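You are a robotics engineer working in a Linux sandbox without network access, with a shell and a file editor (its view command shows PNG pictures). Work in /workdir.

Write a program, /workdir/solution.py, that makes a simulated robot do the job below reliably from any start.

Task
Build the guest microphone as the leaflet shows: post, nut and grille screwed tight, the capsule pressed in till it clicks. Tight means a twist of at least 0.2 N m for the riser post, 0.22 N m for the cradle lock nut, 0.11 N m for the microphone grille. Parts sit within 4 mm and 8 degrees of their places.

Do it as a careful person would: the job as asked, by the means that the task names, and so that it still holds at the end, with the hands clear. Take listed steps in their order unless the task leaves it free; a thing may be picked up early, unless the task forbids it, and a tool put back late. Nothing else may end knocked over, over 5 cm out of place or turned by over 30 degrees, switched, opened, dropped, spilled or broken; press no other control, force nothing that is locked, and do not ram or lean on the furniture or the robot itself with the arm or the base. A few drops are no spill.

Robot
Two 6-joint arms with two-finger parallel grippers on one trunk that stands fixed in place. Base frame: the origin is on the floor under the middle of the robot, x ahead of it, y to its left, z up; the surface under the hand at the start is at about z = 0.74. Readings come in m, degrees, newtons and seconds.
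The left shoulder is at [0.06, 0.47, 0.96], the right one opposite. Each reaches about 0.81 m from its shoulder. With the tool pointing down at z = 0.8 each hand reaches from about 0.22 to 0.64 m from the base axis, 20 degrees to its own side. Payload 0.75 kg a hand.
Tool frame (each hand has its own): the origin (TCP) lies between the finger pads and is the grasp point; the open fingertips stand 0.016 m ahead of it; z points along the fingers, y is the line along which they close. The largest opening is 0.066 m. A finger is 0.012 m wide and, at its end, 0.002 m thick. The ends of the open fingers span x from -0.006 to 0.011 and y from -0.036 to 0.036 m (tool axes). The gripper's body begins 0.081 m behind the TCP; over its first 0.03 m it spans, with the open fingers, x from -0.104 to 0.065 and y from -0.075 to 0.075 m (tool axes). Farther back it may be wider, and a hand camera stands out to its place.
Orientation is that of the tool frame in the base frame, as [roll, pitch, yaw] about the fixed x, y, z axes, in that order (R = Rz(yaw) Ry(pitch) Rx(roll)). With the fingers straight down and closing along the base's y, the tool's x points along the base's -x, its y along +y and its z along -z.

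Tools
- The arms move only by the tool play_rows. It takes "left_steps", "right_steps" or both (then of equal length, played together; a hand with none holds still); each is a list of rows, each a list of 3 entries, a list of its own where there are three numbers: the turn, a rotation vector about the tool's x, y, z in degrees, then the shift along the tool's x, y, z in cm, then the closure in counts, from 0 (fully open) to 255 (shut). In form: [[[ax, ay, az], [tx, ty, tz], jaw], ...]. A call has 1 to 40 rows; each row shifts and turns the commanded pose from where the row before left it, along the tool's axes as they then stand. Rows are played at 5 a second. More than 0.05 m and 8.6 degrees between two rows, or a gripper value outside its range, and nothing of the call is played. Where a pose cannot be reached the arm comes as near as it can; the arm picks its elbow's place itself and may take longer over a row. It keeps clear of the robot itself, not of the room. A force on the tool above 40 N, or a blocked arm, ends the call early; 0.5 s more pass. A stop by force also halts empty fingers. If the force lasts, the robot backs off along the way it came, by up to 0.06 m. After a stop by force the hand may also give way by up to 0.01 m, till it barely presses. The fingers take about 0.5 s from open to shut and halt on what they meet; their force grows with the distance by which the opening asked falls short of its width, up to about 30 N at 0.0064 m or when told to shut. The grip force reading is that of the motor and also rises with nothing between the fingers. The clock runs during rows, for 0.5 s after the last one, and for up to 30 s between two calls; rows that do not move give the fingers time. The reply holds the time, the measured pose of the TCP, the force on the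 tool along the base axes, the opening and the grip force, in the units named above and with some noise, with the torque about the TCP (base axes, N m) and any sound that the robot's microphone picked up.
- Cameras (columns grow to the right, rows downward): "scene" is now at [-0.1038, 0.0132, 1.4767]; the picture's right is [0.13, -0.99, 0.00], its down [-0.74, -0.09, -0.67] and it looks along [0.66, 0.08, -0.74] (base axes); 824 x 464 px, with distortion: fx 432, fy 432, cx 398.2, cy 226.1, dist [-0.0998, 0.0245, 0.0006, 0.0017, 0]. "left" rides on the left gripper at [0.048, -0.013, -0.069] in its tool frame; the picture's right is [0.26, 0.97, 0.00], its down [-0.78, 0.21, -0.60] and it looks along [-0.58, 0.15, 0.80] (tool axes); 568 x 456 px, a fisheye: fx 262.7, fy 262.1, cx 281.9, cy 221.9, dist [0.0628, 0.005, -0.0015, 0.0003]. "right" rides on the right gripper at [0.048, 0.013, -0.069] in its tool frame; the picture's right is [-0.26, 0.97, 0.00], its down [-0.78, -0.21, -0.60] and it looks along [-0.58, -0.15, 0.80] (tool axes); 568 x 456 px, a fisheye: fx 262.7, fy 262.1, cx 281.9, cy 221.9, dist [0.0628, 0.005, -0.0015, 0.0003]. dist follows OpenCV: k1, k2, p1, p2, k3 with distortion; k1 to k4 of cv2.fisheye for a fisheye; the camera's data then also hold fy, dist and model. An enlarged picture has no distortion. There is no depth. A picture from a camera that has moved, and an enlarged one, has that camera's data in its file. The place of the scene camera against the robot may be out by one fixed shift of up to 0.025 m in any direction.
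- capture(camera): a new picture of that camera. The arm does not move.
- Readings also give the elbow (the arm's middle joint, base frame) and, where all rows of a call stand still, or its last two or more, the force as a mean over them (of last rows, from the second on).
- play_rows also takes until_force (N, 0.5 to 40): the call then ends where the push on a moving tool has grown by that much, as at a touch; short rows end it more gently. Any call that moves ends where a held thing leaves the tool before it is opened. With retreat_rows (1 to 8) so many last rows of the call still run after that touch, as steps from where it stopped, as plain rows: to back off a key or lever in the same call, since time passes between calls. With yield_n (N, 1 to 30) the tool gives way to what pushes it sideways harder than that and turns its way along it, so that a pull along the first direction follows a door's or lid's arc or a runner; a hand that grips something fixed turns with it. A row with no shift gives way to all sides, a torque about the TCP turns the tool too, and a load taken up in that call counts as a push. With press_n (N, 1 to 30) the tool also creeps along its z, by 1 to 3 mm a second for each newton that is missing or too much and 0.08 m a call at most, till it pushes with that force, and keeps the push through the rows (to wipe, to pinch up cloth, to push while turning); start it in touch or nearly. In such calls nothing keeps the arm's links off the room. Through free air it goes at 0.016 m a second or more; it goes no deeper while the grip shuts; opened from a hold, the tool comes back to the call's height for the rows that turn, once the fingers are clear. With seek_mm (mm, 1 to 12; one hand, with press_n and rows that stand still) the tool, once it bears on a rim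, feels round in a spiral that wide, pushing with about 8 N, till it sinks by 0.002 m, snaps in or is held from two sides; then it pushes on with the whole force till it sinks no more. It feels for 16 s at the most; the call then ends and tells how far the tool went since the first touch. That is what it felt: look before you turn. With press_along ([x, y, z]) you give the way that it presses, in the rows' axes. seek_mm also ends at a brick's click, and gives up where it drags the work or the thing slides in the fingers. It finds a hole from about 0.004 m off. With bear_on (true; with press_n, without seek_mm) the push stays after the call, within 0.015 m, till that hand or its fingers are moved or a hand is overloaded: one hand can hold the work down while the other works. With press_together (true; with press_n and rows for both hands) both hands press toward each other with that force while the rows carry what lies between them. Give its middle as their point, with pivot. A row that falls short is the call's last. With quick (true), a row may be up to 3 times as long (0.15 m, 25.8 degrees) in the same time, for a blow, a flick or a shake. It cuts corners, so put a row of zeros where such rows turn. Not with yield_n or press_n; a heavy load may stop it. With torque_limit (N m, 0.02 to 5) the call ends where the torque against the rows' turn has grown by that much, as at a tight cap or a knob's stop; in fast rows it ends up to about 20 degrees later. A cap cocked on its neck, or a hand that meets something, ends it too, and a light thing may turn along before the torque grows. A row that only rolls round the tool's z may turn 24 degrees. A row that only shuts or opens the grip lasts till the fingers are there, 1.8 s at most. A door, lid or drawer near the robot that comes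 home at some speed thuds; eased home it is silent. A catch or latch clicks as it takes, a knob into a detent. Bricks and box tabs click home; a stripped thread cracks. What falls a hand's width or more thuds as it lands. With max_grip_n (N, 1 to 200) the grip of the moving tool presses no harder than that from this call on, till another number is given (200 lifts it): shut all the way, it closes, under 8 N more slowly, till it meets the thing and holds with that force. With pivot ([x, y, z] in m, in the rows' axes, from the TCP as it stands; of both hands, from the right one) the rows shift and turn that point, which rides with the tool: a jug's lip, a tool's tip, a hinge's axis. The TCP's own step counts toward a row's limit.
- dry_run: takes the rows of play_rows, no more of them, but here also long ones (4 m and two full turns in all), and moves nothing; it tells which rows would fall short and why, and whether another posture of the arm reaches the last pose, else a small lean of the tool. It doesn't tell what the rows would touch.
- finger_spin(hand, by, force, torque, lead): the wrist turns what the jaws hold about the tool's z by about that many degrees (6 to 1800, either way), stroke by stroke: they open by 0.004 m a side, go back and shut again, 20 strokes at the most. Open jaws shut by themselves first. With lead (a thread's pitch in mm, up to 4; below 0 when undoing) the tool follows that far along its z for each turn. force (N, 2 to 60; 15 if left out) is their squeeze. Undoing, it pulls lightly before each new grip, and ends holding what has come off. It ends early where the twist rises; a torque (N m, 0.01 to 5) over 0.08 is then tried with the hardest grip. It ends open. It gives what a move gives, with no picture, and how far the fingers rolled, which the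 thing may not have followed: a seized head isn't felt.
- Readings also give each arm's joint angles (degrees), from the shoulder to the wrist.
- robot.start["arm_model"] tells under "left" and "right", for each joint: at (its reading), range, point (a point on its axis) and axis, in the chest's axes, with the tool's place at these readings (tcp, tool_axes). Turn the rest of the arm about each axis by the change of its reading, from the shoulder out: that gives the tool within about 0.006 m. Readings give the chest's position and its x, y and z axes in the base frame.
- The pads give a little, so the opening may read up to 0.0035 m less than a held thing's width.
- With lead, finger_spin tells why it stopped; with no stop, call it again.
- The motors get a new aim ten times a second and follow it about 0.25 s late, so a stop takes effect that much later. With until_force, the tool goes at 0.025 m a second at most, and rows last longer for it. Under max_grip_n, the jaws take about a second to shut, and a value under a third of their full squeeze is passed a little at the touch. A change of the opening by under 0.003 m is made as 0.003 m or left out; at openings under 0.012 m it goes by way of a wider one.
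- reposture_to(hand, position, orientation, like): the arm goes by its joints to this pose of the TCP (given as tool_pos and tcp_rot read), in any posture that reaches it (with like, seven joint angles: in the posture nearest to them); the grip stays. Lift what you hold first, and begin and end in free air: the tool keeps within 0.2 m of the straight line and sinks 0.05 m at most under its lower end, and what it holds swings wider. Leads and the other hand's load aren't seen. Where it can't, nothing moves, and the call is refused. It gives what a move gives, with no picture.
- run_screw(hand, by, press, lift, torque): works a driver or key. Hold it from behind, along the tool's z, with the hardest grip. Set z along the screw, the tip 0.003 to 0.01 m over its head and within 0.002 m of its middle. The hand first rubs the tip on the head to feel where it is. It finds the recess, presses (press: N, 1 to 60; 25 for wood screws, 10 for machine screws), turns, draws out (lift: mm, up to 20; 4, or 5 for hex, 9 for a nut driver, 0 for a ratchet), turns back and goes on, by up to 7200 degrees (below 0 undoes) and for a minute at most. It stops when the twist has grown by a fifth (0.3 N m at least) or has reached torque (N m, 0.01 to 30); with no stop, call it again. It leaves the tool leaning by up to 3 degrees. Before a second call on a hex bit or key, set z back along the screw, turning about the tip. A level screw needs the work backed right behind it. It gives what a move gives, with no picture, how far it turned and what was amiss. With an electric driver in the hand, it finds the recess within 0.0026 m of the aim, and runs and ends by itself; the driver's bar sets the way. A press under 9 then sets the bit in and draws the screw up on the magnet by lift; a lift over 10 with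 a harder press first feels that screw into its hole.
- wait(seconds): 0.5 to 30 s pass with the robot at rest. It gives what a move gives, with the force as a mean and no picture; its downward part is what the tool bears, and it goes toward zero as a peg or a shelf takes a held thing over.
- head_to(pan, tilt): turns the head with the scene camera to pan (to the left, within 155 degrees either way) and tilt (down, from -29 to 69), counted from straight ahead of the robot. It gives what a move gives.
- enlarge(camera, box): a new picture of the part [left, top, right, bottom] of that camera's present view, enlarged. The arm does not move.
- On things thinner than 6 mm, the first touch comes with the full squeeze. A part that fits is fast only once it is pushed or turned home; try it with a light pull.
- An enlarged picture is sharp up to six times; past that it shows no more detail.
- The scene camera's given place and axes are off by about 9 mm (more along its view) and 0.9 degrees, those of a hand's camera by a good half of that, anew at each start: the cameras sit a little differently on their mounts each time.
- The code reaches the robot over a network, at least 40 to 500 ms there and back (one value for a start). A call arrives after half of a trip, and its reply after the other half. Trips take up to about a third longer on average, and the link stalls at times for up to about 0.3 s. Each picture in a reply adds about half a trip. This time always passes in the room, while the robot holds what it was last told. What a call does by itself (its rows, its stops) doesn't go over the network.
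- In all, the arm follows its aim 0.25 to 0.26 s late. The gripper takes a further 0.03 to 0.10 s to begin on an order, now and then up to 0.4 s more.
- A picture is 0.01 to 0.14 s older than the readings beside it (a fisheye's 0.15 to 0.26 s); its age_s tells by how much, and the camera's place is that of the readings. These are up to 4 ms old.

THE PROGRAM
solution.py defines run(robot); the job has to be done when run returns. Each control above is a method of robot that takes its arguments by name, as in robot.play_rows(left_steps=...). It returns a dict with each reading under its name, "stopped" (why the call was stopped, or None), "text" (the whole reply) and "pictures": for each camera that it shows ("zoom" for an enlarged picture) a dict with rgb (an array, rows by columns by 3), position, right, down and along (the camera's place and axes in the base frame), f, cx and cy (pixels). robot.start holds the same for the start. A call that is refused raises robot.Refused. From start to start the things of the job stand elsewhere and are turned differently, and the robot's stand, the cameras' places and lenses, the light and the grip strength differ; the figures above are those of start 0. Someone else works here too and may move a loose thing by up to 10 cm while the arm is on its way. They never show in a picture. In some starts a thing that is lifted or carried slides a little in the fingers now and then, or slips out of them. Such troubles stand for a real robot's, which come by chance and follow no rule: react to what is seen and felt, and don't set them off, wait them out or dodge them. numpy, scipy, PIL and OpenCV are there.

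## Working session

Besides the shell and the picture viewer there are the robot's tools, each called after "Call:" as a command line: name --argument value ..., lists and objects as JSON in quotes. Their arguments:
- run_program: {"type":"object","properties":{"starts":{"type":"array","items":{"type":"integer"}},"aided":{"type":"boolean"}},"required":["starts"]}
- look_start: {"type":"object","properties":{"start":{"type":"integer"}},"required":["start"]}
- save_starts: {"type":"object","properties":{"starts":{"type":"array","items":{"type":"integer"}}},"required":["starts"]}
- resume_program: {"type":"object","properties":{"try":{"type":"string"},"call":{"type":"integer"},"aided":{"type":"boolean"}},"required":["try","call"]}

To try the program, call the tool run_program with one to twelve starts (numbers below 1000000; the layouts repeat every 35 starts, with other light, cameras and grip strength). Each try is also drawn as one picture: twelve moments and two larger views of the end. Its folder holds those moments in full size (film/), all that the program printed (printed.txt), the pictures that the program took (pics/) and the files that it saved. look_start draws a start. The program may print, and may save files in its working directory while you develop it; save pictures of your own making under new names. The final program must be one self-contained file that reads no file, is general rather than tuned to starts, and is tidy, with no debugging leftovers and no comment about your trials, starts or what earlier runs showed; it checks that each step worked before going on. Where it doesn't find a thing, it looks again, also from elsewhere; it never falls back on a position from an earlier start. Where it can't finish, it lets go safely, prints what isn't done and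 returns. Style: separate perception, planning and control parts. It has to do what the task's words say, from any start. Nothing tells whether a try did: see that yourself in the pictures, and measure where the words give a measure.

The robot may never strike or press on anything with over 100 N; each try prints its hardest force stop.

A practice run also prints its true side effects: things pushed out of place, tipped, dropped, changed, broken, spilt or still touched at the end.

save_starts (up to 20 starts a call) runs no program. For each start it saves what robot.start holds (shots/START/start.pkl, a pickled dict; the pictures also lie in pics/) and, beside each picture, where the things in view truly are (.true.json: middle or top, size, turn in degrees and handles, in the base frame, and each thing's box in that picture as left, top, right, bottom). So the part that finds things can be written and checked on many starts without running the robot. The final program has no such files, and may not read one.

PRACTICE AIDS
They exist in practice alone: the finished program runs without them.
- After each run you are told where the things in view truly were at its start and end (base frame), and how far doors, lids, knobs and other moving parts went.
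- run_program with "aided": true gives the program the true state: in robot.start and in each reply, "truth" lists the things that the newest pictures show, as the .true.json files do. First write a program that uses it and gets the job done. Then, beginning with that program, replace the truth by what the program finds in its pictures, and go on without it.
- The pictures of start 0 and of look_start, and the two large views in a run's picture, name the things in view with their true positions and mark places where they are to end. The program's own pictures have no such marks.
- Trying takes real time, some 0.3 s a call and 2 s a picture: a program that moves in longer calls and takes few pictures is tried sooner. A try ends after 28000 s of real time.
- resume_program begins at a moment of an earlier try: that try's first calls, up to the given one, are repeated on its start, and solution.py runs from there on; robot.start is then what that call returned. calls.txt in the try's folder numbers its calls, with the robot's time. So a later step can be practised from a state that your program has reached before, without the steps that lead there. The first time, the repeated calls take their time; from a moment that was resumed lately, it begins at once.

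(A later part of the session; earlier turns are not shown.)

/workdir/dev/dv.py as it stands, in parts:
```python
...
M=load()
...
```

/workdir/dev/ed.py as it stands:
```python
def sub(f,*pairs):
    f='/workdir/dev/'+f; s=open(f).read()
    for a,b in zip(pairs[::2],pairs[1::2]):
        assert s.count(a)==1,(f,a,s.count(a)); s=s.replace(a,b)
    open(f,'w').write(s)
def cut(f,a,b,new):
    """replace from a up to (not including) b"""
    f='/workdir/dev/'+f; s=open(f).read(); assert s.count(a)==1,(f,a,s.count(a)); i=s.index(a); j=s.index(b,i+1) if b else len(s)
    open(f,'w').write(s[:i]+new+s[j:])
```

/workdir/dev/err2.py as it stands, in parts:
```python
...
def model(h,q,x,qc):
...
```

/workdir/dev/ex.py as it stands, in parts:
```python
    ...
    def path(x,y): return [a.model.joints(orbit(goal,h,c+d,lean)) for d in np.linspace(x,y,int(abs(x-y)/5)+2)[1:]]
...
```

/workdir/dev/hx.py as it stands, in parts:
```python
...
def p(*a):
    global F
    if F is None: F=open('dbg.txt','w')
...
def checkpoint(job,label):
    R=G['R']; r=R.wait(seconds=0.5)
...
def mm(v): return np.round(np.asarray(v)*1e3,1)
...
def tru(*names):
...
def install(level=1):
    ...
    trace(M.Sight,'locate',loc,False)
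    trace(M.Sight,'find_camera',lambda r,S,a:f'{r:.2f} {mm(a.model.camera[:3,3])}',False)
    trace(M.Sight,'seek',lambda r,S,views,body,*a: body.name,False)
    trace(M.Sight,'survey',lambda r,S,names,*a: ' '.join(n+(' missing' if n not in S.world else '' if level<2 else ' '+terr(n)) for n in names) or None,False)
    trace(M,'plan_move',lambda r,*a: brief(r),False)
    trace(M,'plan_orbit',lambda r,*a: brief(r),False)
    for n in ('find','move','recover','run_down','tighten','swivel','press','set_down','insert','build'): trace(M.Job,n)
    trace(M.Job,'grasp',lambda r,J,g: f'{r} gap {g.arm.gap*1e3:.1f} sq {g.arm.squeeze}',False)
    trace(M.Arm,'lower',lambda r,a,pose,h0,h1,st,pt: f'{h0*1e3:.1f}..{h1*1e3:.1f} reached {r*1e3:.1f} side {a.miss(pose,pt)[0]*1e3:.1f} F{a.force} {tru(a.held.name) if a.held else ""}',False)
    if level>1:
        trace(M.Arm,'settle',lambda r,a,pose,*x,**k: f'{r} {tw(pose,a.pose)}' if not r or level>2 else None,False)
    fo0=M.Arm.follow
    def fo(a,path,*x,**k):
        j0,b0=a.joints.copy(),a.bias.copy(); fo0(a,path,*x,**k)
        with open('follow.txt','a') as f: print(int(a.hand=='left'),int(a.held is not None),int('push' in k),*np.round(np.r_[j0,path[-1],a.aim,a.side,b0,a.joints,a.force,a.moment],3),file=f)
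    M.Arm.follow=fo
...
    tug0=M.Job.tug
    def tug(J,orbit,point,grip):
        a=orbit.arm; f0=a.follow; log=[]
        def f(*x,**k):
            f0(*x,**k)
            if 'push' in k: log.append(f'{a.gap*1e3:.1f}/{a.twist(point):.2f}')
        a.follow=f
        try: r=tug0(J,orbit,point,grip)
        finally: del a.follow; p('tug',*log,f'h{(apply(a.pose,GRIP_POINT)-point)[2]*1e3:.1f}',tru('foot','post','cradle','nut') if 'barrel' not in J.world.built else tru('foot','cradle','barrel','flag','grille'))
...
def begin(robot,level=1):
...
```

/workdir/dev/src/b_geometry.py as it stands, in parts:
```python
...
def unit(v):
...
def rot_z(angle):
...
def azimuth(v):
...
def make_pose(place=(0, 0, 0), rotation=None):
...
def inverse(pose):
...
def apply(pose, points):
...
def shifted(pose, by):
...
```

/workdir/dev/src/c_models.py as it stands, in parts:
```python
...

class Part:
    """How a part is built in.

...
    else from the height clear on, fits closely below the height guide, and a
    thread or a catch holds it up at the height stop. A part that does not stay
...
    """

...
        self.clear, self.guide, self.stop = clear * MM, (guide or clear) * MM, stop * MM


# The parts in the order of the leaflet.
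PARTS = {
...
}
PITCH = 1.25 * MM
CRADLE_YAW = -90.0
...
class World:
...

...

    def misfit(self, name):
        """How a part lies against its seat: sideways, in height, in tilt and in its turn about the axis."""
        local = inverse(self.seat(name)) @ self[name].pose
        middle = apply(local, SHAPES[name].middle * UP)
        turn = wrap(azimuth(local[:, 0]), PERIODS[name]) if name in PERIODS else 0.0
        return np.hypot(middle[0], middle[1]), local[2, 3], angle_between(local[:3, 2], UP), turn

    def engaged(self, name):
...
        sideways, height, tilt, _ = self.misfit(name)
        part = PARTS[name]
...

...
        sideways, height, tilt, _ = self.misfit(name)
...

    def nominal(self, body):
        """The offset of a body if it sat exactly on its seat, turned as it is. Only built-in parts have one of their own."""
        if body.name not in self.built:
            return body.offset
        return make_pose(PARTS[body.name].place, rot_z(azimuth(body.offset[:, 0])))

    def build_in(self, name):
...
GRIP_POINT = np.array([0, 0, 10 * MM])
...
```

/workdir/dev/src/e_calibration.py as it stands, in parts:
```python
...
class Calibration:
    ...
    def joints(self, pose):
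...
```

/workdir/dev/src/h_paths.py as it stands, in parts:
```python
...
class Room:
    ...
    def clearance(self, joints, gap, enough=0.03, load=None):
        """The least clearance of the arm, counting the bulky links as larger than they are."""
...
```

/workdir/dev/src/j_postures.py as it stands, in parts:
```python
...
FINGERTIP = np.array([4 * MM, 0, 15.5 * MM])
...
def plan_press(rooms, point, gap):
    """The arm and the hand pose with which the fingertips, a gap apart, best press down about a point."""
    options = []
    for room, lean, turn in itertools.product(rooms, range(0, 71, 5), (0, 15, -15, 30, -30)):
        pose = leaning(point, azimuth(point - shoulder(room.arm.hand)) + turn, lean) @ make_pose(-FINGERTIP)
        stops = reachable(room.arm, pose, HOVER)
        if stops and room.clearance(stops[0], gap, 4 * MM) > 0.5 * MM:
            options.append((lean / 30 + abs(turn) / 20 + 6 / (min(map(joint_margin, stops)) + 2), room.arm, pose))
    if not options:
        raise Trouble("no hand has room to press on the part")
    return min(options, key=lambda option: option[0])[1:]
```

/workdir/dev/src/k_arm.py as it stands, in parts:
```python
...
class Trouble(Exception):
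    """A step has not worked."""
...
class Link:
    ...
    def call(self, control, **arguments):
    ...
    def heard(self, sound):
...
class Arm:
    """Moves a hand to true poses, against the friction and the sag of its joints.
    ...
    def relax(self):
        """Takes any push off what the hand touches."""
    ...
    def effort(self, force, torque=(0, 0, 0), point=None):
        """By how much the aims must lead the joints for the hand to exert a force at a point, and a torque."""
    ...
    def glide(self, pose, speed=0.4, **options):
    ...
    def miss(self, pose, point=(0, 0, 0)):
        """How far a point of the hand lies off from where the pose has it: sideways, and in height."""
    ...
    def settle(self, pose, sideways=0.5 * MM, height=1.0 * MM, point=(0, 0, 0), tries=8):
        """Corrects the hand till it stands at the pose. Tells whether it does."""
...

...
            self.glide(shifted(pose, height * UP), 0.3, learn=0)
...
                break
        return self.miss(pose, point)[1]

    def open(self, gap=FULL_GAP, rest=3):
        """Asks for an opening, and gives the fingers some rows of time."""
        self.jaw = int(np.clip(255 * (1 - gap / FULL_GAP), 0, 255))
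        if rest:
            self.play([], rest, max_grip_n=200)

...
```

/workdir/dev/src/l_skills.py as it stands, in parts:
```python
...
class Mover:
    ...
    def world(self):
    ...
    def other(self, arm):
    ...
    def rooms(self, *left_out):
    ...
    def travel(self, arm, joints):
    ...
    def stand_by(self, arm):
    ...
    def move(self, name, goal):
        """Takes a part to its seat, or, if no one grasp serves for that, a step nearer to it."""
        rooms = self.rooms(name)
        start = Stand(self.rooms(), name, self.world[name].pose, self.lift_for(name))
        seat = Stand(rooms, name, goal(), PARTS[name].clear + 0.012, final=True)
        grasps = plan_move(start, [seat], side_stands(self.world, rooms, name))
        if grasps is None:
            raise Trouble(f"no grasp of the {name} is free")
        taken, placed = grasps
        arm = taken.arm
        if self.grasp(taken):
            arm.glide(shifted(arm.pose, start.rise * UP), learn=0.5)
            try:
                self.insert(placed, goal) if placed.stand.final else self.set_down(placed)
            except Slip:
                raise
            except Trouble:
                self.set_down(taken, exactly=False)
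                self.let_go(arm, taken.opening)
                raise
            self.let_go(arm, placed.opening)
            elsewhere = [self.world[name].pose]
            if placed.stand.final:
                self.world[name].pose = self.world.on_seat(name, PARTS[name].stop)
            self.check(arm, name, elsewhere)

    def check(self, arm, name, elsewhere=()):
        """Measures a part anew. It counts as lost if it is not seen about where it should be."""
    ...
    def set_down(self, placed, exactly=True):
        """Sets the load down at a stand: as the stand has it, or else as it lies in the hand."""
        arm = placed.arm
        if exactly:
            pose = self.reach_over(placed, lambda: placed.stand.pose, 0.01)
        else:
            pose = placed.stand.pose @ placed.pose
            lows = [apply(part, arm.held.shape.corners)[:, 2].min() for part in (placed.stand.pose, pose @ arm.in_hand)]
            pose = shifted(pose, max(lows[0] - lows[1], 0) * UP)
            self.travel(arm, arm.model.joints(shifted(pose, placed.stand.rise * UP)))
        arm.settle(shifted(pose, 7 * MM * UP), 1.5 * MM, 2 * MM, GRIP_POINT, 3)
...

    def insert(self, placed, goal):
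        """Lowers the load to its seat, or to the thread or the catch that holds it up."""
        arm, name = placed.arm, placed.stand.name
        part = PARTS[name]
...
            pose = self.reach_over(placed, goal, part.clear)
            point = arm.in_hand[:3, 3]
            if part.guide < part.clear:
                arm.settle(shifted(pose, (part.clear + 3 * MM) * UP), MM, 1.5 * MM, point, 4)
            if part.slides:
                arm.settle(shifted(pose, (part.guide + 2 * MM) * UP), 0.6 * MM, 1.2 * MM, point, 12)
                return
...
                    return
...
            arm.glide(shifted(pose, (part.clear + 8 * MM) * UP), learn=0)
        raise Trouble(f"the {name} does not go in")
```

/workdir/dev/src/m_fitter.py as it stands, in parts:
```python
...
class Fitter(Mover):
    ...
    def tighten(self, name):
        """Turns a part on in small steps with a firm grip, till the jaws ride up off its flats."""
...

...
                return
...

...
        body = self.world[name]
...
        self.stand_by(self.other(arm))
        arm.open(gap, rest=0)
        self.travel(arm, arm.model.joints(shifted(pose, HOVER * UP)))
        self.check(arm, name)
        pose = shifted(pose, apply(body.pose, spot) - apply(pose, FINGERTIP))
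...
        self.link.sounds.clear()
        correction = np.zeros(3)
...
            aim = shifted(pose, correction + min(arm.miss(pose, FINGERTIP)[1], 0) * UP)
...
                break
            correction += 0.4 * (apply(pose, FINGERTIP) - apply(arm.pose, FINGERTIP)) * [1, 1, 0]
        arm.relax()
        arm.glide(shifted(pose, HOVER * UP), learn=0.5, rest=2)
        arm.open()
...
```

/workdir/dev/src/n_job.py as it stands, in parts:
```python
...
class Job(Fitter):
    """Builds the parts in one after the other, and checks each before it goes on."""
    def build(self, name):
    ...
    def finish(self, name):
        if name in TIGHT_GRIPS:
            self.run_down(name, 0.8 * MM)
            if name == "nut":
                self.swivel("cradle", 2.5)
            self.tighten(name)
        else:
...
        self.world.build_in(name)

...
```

Call:
resume_program --try "035_start1" --call 583 --aided true

```text
start 1: the program ran to its end; ended at 1191 s after 52 calls; force stops 0; side effects: none; picture: runs/039_start1/film.png
truly, at the start (base frame, m): red damping washer middle [0.437, 0.155, 0.754], turned -72.0 degrees; grey shock cradle middle [0.385, 0.301, 0.759], turned -90.0 degrees; red cradle bush middle [0.575, 0.292, 0.762], turned -12.0 degrees; microphone barrel middle [0.505, -0.136, 0.809], turned -90.0 degrees; teal station flag middle [0.351, -0.199, 0.766], turned 57.0 degrees; yellow marker ring middle [0.358, -0.409, 0.755], turned -116.0 degrees; foam windscreen middle [0.644, 0.12, 0.772], turned -108.0 degrees; riser post middle [0.573, 0.202, 0.761], turned -12.0 degrees; cradle lock nut middle [0.453, 0.212, 0.756], turned -151.0 degrees; microphone capsule middle [0.396, -0.055, 0.762], turned -3.0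 degrees; microphone grille middle [0.481, -0.363, 0.774], turned -2.0 degrees; beige parts board middle [0.465, -0.015, 0.76], turned -90.0 degrees; cast microphone foot middle [0.505, -0.015, 0.772], turned -90.0 degrees
truly, at the end (base frame, m): red damping washer middle [0.503, -0.015, 0.778], turned -11.0 degrees; grey shock cradle middle [0.501, -0.019, 0.848], turned -101.0 degrees; red cradle bush middle [0.49, -0.069, 0.854], turned -37.0 degrees; microphone barrel middle [0.505, -0.136, 0.809], turned -90.0 degrees; teal station flag middle [0.351, -0.199, 0.766], turned 57.0 degrees; yellow marker ring middle [0.358, -0.409, 0.755], turned -116.0 degrees; foam windscreen middle [0.644, 0.12, 0.772], turned -108.0 degrees; riser post middle [0.502, -0.015, 0.823], turned 49.0 degrees; cradle lock nut middle [0.502, -0.015, 0.856], turned 121.0 degrees; microphone capsule middle [0.396, -0.055, 0.762], turned -3.0 degrees; microphone grille middle [0.481, -0.363, 0.774], turned -2.0 degrees; cast microphone foot middle [0.502, -0.015, 0.772], turned -92.0 degrees; beige parts board middle [0.465, -0.015, 0.76], turned -90.0 degrees
```

```bash
W=220 /workdir/dev/log
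```

```text
=== 039_start1
restored /workdir/runs/035_start1/ck_49_1123.0.pkl 13.8
move bush [50 t1123]
 plan_move <left bush final=False lean 55 cam -0.8 h21.5 c1.0 [ -3  44  99 -93  44 130]> <left bush final=True lean 55 cam -0.8 h21.5 c1.2 [-42  50  63 -63  34  77]>
  locate right 0.74 [ 0.   0.3 -0.1 -0.1 -0.  -0. ]
  examine o001 bush 0.84 err [0 1 1] tilt 0/0 yaw -12  eye ['l[0.2 0. ]']
 grasp True gap 38.4 sq 1.9
 insert <left bush final=True lean 55 cam -0.8 h21.5 c1.2 [-42  50  63 -64  34  77]> [59 t1140]
  examine o002 bush 0.75 err [1 0 1] tilt 1/0 yaw -33 misfit s3.9 h27.6 t1.2 y0.0 eye ['l[0.1 0. ]', 'r[0.6 0.1]']
  seek bush
 examine o003 bush 0.89 err [0 0 0] tilt 19/18 yaw -35 misfit s1.7 h9.4 t18.4 y0.0 eye ['l[0.3 0.1]', 'r[0.5 0.1]']
press bush 0 20 [74 t1158]
 locate left 0.74 [-0.1 -0.1 -0.4  0.  -0.   0. ]
 examine o004 bush 0.89 err [0 0 0] tilt 19/18 yaw -35 misfit s1.7 h9.4 t19.2 y0.0 eye ['r[0.3 0. ]', 'l[0.5 0.1]']
 settle False [ 0.6 -0.3 -2.2 -0.1  0.1 -0. ]
 depth 5.3/13.5 [ 4.5  3.5 -0.2] tip [ 6.1 -9.1 33.3] 0.0 foot:[502 -15 772]y-92t0 cradle:[-1 -4 98]y-103t0 bush:[-13 -54 104]y-38t1
 depth 11.0/13.5 [-3.6 -4.  -0.4] tip [ 5.7 -9.3 27.5] 0.0 foot:[502 -15 772]y-92t0 cradle:[-1 -4 98]y-103t0 bush:[-13 -54 104]y-38t1
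 depth 13.1/13.5 [-2.9 -2.7  5.8] tip [ 7.  -9.5 25.5] 0.0 foot:[502 -15 772]y-92t0 cradle:[-1 -4 98]y-102t0 bush:[-12 -54 104]y-37t1
 depth 13.8/13.5 [-4.  -4.4 10. ] tip [ 8.6 -9.5 24.7] 0.0 foot:[502 -15 772]y-92t0 cradle:[-1 -4 98]y-101t0 bush:[-11 -54 104]y-36t1
 depth 13.9/13.5 [ 0.2 -0.6 16.4] tip [ 9.2 -9.2 24.7] 0.0 foot:[502 -15 772]y-92t0 cradle:[-1 -4 98]y-100t0 bush:[-10 -54 104]y-35t1
 depth 13.9/13.5 [ 2.8  2.  17.1] tip [ 8.9 -9.2 24.7] 0.0 foot:[502 -15 772]y-92t0 cradle:[-1 -4 98]y-100t0 bush:[-11 -54 103]y-36t0
 depth 14.3/13.5 [ 3.1  1.7 20.7] tip [ 8.1 -9.2 24.3] 0.0 foot:[502 -15 772]y-92t0 cradle:[-1 -4 98]y-101t0 bush:[-11 -54 103]y-36t1
 depth 14.4/13.5 [-1.  -3.5 21.2] tip [ 7.  -9.3 24.1] 0.0 foot:[502 -15 772]y-92t0 cradle:[-1 -4 98]y-102t0 bush:[-12 -54 103]y-37t1
  seek bush
 examine o007 bush 0.87 err [ 1  0 -1] tilt 0/0 yaw -37 misfit s1.0 h0.3 t0.4 y0.0 eye ['r[0.3 0.1]', 'l[0.6 0.1]']
== checkpoint bush call 101 t 1191.1
```

```bash
cd /workdir/dev
python - <<'E'
from ed import *
cut('src/c_models.py','class Part:','PITCH =','''class Part:
    """How a part is built in.

    Its seat is at a place on its base, and rim is the radius and the height of
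    the face on which it may be pressed. Above the seat, it hangs clear of all
    else from the height clear on, fits closely below the height guide, and a
    thread or a catch holds it up at the height stop. A part that does not stay
    round between the fingers is let slide in.
    """

    def __init__(self, base, place, rim, clear, guide=None, stop=0, slides=False):
        self.base, self.place, self.rim, self.slides = base, np.array(place) * MM, np.array(rim) * MM, slides
        self.clear, self.guide, self.stop = clear * MM, (guide or clear) * MM, stop * MM


# The parts in the order of the leaflet.
PARTS = {
    "washer": Part("foot", (0, 0, 23.5), (11, 9), 20.5),
    "post": Part("foot", (0, 0, 32.5), (8, 56), 11.5, stop=5.5),
    "cradle": Part("post", (0, 0, 56), (9, 11), 25),
    "nut": Part("post", (0, 0, 67), (9, 13), 14, stop=8),
    "bush": Part("cradle", (56, 0, 2), (17, 25), 16, slides=True),
    "barrel": Part("bush", (0, 0, -29), (10, 118), 54),
    "flag": Part("barrel", (0, 0, 62), (22, 32), 56, 46.3),
    "ring": Part("barrel", (0, 0, 94), (18.5, 11), 24, 14.3),
    "capsule": Part("barrel", (0, 0, 109.2), (0, 29), 8.8, stop=3),
    "grille": Part("barrel", (0, 0, 108.3), (0, 47), 29.9, 9.7, stop=4),
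    "windscreen": Part("grille", (0, 0, 4), (0, 51.6), 43, 32),
}
''')
cut('src/c_models.py','    def engaged(self','    def nominal','''    def engaged(self, name):
        """Whether a part is far enough on the way to its seat to be guided; at a thread or a catch, also straight."""
        sideways, height, tilt, _ = self.misfit(name)
        part = PARTS[name]
        return sideways < 4 * MM and tilt < (7 if part.stop else 28) and -4 * MM < height < part.guide - 2.5 * MM

    def seated(self, name):
        sideways, height, tilt, _ = self.misfit(name)
        return sideways < 3 * MM and tilt < 4.5 and abs(height) < 2 * MM

''')
cut('src/k_arm.py','    def lower(self','    def open(self','''    def lower(self, pose, start, end, step, point):
        """Goes down in steps between two heights above a pose, till it is held up. Returns the height reached."""
        for height in np.linspace(start, end, int(np.ceil((start - end) / step - 0.01)) + 1)[1:]:
            self.glide(shifted(pose, height * UP), 0.3, learn=0)
            if self.miss(pose, point)[1] - height > 6 * MM:
                break
        return self.miss(pose, point)[1]

''')
sub('src/l_skills.py','arm.lower(pose, np.array([3, 0.5, -1.5]) * MM, GRIP_POINT)','arm.lower(pose, 6 * MM, -2 * MM, 2.7 * MM, GRIP_POINT)')
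cut('src/l_skills.py','            top = part.guide + 2.5 * MM',None,'''            for _ in range(3):
                top, inside = part.guide + 2.5 * MM, part.guide - 7.5 * MM
                arm.settle(shifted(pose, top * UP), 0.5 * MM, 1.3 * MM, point)
                if arm.lower(pose, top, inside, 2.5 * MM, point) < part.guide - 3.5 * MM:
                    if arm.lower(pose, inside, min(part.stop, inside), 6 * MM, point) < part.stop + 6 * MM:
                        arm.lower(pose, part.stop, part.stop - 3 * MM, 3 * MM, point)
                    return
                arm.glide(shifted(pose, (top + 3 * MM) * UP), learn=0)
            arm.glide(shifted(pose, (part.clear + 8 * MM) * UP), learn=0)
        raise Trouble(f"the {name} does not go in")
''')
sub('src/l_skills.py','''        part = PARTS[name]
        for _ in range(4):''','''        part = PARTS[name]
        for _ in range(3):''')
sub('src/j_postures.py','room.clearance(stops[0], gap, 4 * MM) > 3 * MM','room.clearance(stops[0], gap, 4 * MM) > 0.5 * MM')
cut('src/m_fitter.py','    def press(self',None,'''    def press_home(self, name):
        """Presses a part down that has stuck on its way: where it stands highest, or else on both sides."""
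        body, (radius, top) = self.world[name], PARTS[name].rim
        for most in (7, 12, 18, 25):
            if self.world.seated(name):
                return
            cocked = self.world.misfit(name)[2] > 4
            spot = top * UP + cocked * radius * unit(body.pose[2, :3] * [1, 1, 0])
            self.press(name, spot, 0 if cocked else max(2 * radius - 2 * MM, 0), most)
        if not self.world.seated(name):
            raise Trouble(f"the {name} does not go down to its seat")

    def press(self, name, spot, gap, most):
        """Presses down about a spot of a part with the fingertips a gap apart, ever harder, till it clicks or at most (N)."""
        body = self.world[name]
        arm, pose = plan_press(self.rooms(name).values(), apply(body.pose, spot), gap)
        self.stand_by(self.other(arm))
        arm.open(gap, rest=0)
        self.travel(arm, arm.model.joints(shifted(pose, HOVER * UP)))
        self.check(arm, name)
        pose = shifted(pose, apply(body.pose, spot) - apply(pose, FINGERTIP))
        arm.glide(shifted(pose, 0.012 * UP), learn=0.7)
        arm.settle(shifted(pose, 4 * MM * UP), 0.8 * MM, 1.5 * MM, FINGERTIP, 5)
        self.link.sounds.clear()
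        correction = np.zeros(3)
        for force in (1, *np.arange(2, most + 0.1, 2.5)):
            aim = shifted(pose, correction + min(arm.miss(pose, FINGERTIP)[1], 0) * UP)
            arm.glide(aim, learn=0, push=arm.effort(-force * UP, point=apply(arm.pose, FINGERTIP)), rest=2)
            if self.link.heard("click"):
                break
            correction += 0.4 * (apply(pose, FINGERTIP) - apply(arm.pose, FINGERTIP)) * [1, 1, 0]
        arm.relax()
        arm.glide(shifted(pose, HOVER * UP), learn=0.5, rest=2)
        arm.open()
        before, body.pose = body.pose, self.world.on_seat(name)
        self.check(arm, name, [before])
''')
sub('src/c_models.py','''    def misfit(self, name):''','''    def on_seat(self, name, height=0.0):
        """The pose of a part at a height right above its seat, turned about its axis as it is."""
        seat = self.seat(name)
        return seat @ make_pose(height * UP, rot_z(azimuth((inverse(seat) @ self[name].pose)[:, 0])))

    def misfit(self, name):''')
sub('src/l_skills.py','shifted(elsewhere[0], (PARTS[name].stop - self.world.misfit(name)[1]) * UP)','self.world.on_seat(name, PARTS[name].stop)')
sub('src/n_job.py','''            self.tighten(name)
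''','''            self.tighten(name)
        else:
            self.press_home(name)
''')
sub('hx.py',"lambda r,a,pose,hs,pt: f'{mm(hs)} reached","lambda r,a,pose,h0,h1,st,pt: f'{h0*1e3:.1f}..{h1*1e3:.1f} reached",
"""    tug0=M.Job.tug""","""    press0=M.Job.press
    def press(J,name,*x):
        g0=M.Arm.glide; log=[]
        def g(a,pose,*y,**k):
            g0(a,pose,*y,**k)
            if 'push' in k: log.append(f'{mm(apply(a.pose,FINGERTIP)-J.world.seat(name)[:3,3])}F{a.force[2]:.0f}'.replace('  ',' '))
        M.Arm.glide=g
        try: return press0(J,name,*x)
        finally: M.Arm.glide=g0; p('pressed',*log,tru('foot',name))
    M.Job.press=press
    tug0=M.Job.tug""")
E
cat > ../solution.py <<'E'
import sys; sys.path.insert(0,'/workdir/dev')
from hx import *
def run(robot):
    job,fresh=begin(robot,2); R=G['R']; W=job.world
    try:
        job.link.call('wait',seconds=.5)
        for n in ('bush','barrel'):
            job.build(n); checkpoint(job,n)
        for n in ('flag','ring'):
            job.move(n,lambda:W.seat(n)); p(tru('barrel',n)); W.build_in(n); checkpoint(job,n)
        n='capsule'
        for i in range(3):
            job.move(n,lambda:W.seat(n)); p(tru('barrel',n))
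            if W.misfit(n)[0]<.01: break
        checkpoint(job,n)
        job.press(n,np.array([0,0,.029]),0,27); p(tru('barrel',n))
        checkpoint(job,n)
    except Exception: p(traceback.format_exc()[-600:])
E
```

```text
(no output)
```

Call:
resume_program --try "035_start1" --call 583 --aided true

```text
start 1: the program ran to its end; ended at 1343 s after 162 calls; force stops 0; side effects: none; picture: runs/040_start1/film.png
truly, at the start (base frame, m): red damping washer middle [0.437, 0.155, 0.754], turned -72.0 degrees; grey shock cradle middle [0.385, 0.301, 0.759], turned -90.0 degrees; red cradle bush middle [0.575, 0.292, 0.762], turned -12.0 degrees; microphone barrel middle [0.505, -0.136, 0.809], turned -90.0 degrees; teal station flag middle [0.351, -0.199, 0.766], turned 57.0 degrees; yellow marker ring middle [0.358, -0.409, 0.755], turned -116.0 degrees; foam windscreen middle [0.644, 0.12, 0.772], turned -108.0 degrees; riser post middle [0.573, 0.202, 0.761], turned -12.0 degrees; cradle lock nut middle [0.453, 0.212, 0.756], turned -151.0 degrees; microphone capsule middle [0.396, -0.055, 0.762], turned -3.0 degrees; microphone grille middle [0.481, -0.363, 0.774], turned -2.0 degrees; beige parts board middle [0.465, -0.015, 0.76], turned -90.0 degrees; cast microphone foot middle [0.505, -0.015, 0.772], turned -90.0 degrees
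truly, at the end (base frame, m): red damping washer middle [0.503, -0.015, 0.778], turned -11.0 degrees; grey shock cradle middle [0.501, -0.019, 0.848], turned -100.0 degrees; red cradle bush middle [0.491, -0.07, 0.854], turned -37.0 degrees; microphone barrel middle [0.491, -0.07, 0.87], turned -71.0 degrees; teal station flag middle [0.492, -0.071, 0.889], turned -10.0 degrees; yellow marker ring middle [0.492, -0.071, 0.911], turned 70.0 degrees; foam windscreen middle [0.644, 0.12, 0.772], turned -108.0 degrees; riser post middle [0.502, -0.015, 0.823], turned 50.0 degrees; cradle lock nut middle [0.502, -0.015, 0.856], turned 123.0 degrees; microphone capsule middle [0.396, -0.055, 0.762], turned -3.0 degrees; microphone grille middle [0.481, -0.363, 0.774], turned -2.0 degrees; cast microphone foot middle [0.502, -0.015, 0.772], turned -92.0 degrees; beige parts board middle [0.465, -0.015, 0.76], turned -90.0 degrees
```

```bash
W=300 /workdir/dev/log
```

```text
=== 040_start1
restored /workdir/runs/035_start1/ck_49_1123.0.pkl 13.8
build bush [50 t1123]
 move bush [50 t1123]
  plan_move <left bush final=False lean 55 cam -0.8 h21.5 c1.0 [ -3  44  99 -93  44 130]> <left bush final=True lean 55 cam -0.8 h21.5 c1.2 [-42  50  63 -63  34  77]>
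   locate right 0.73 [ 0.   0.2 -0.3 -0.  -0.1 -0. ]
   examine o001 bush 0.84 err [0 0 1] tilt 0/0 yaw -12  eye ['l[0.1 0. ]']
  grasp True gap 38.2 sq 1.5
  insert <left bush final=True lean 55 cam -0.8 h21.5 c1.2 [-42  50  63 -64  34  77]> [59 t1139]
    seek bush
   examine o002 bush 0.74 err [-1  0  0] tilt 2/0 yaw -33 misfit s4.0 h25.8 t1.6 y0.0 eye ['l[0.1 0. ]', 'r[0.7 0.1]']
   settle False [-0.   0.1  1.5 -0.  -0.1 -0.2]
  examine o003 bush 0.86 err [0 0 0] tilt 1/1 yaw -39 misfit s1.1 h0.7 t1.7 y0.0 eye ['l[0.4 0. ]', 'r[0.7 0.1]']
== checkpoint bush call 81 t 1166.7
build barrel [81 t1167]
 move barrel [81 t1167]
  plan_move <right barrel final=False lean 75 cam 1.0 h88.0 c0.9 [ 25  39 114 137  52  21]> <right barrel final=True lean 75 cam 1.0 h88.0 c0.4 [ 28  36 100 109  50  45]>
   locate left 0.73 [-0.2 -0.1 -0.2  0.   0.   0. ]
   examine o004 barrel 0.75 err [ 0 -1  0] tilt 0/0 yaw -90  eye ['r[0.4 0.1]']
  grasp True gap 30.7 sq 33.5
  insert <right barrel final=True lean 75 cam 1.0 h88.0 c0.4 [ 28  36 100 110  50  45]> [91 t1186]
   examine o005 barrel 0.76 err [ 1 -1  0] tilt 0/0 yaw -72 misfit s1.5 h64.8 t0.2 y0.0 eye ['r[0.5 0.1]', 'l[0.6 0.1]']
   settle False [ 0.2  0.7  0.6  0.1 -0.1 -0.2]
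   lower 56.5..46.5 reached 48.0 side 0.4 F[-1.1 -1.2  0.1] barrel:[-13 -55 169]y-72t0
   lower 46.5..0.0 reached 1.4 side 0.9 F[-2.1 -1.3  0.4] barrel:[-12 -55 122]y-72t0
   lower 0.0..-3.0 reached 0.0 side 0.8 F[-1.3 -1.1 -0.5] barrel:[-12 -55 121]y-72t0
  examine o006 barrel 0.83 err [ 1 -1  1] tilt 2/2 yaw -72 misfit s0.3 h-0.1 t1.8 y0.0 eye ['r[0.4 0.1]', 'l[0.2 0.1]']
== checkpoint barrel call 122 t 1223.5
move flag [122 t1224]
 plan_move <right flag final=False lean 25 cam 0.4 h18.0 c0.9 [ 31  34 102  27  57  49]> <right flag final=True lean 25 cam 0.4 h18.0 c0.5 [ 37  36  70  20  55 131]>
   seek foot
  examine o007 flag 0.94 err [0 0 0] tilt 0/0 yaw 57  eye ['r[0.2 0. ]']
 grasp True gap 48.7 sq 32.9
 insert <right flag final=True lean 25 cam 0.4 h18.0 c0.5 [ 37  36  70  19  55 131]> [130 t1237]
   seek foot
   seek cradle
  examine o008 flag 0.89 err [ 1 -1  0] tilt 0/0 yaw -11 misfit s19.7 h59.9 t1.2 y0.1 eye ['r[0.1 0. ]', 'l[0.3 0. ]']
  examine o009 flag 0.88 err [ 1 -1  0] tilt 2/2 yaw -11 misfit s1.6 h68.2 t0.7 y0.0 eye ['r[0.1 0. ]', 'l[0.2 0.1]']
  settle False [ 0.3  0.2 -0.4 -0.1  0.2 -0. ]
  lower 48.8..38.8 reached 40.6 side 0.2 F[0.  1.  0.8] flag:[-12 -56 180]y-11t1
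  lower 38.8..0.0 reached 2.4 side 0.7 F[0.7 0.1 1.3] flag:[-11 -56 142]y-11t1
  lower 0.0..-3.0 reached -0.0 side 0.6 F[ 1.1 -0.6  3.4] flag:[-12 -56 140]y-11t1
 examine o010 flag 0.88 err [ 0 -1  0] tilt 1/2 yaw -11 misfit s0.5 h-0.2 t0.3 y-0.4 eye ['r[0.1 0. ]', 'l[0.3 0.1]']
barrel:[-12 -55 120]y-72t2 flag:[-11 -56 139]y-11t2
== checkpoint flag call 164 t 1279.0
move ring [164 t1279]
 plan_move <right ring final=False lean 15 cam 0.3 h10.5 c1.1 [ 10  25 120   3  48   9]> <right ring final=True lean 15 cam 0.3 h10.5 c1.3 [  46   40   56   -9   71 -136]>
  examine o011 ring 0.84 err [0 0 1] tilt 0/0 yaw -116  eye ['r[0.2 0. ]', 'l[0.8 0.1]']
 grasp True gap 38.6 sq 32.4
 insert <right ring final=True lean 15 cam 0.3 h10.5 c1.3 [  46   40   56   -9   71 -136]> [173 t1294]
  examine o012 ring 0.83 err [ 0 -1  0] tilt 1/1 yaw 70 misfit s5.9 h31.1 t1.5 y0.0 eye ['r[0.5 0. ]', 'l[0.6 0.1]']
  settle False [ 0.1 -0.2 -1.9 -0.1  0.1 -0.1]
  settle False [ 0.1 -0.9 -2.  -0.3 -0.  -0.2]
  lower 16.8..6.8 reached 12.0 side 1.0 F[0.  1.2 0.9] ring:[-11 -56 173]y70t1
  lower 16.8..6.8 reached 8.1 side 0.3 F[-0.6 -1.4 -0.2] ring:[-11 -56 169]y70t1
  lower 6.8..0.0 reached 3.1 side 1.1 F[0.8 0.4 1.3] ring:[-11 -56 164]y70t1
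  lower 0.0..-3.0 reached 0.2 side 1.3 F[0.7 0.8 4.7] ring:[-11 -56 161]y70t1
 examine o013 ring 0.89 err [0 0 0] tilt 2/2 yaw 70 misfit s0.9 h0.0 t0.3 y0.0 eye ['r[0.1 0. ]', 'l[0.5 0.1]']
barrel:[-11 -55 120]y-71t2 ring:[-10 -56 161]y70t2
== checkpoint ring call 211 t 1342.8
move capsule [211 t1343]
 plan_move <right capsule final=False lean 55 cam -0.8 h21.0 c1.3 [  35   43  104   98   42 -131]> <right capsule final=True lean 36 cam 0.6 h21.0 c0.9 [ 34  29  77  32  50 122]>
  !! Trouble the right arm finds no clear way
  File "/workdir/dev/src/l_skills.py", line 155, in grasp
    self.travel(arm, arm.model.joints(shifted(planned, grasp.stand.rise * UP)))
    ~~~~~~~~~~~^^^^^^^^^^^^^^^^^^^^^^^^^^^^^^^^^^^^^^^^^^^^^^^^^^^^^^^^^^^^^^^^
  File "/workdir/dev/src/l_skills.py", line 36, in travel
    arm.follow(self.room(arm).route(arm.joints, joints, arm.opening, load), rest=2)
               ~~~~~~~~~~~~~~~~~~~~^^^^^^^^^^^^^^^^^^^^^^^^^^^^^^^^^^^^^^^
  File "/workdir/dev/src/h_paths.py", line 64, in route
    raise Trouble(f"the {self.arm.hand} arm finds no clear way")
M.Trouble: the right arm finds no clear way
```

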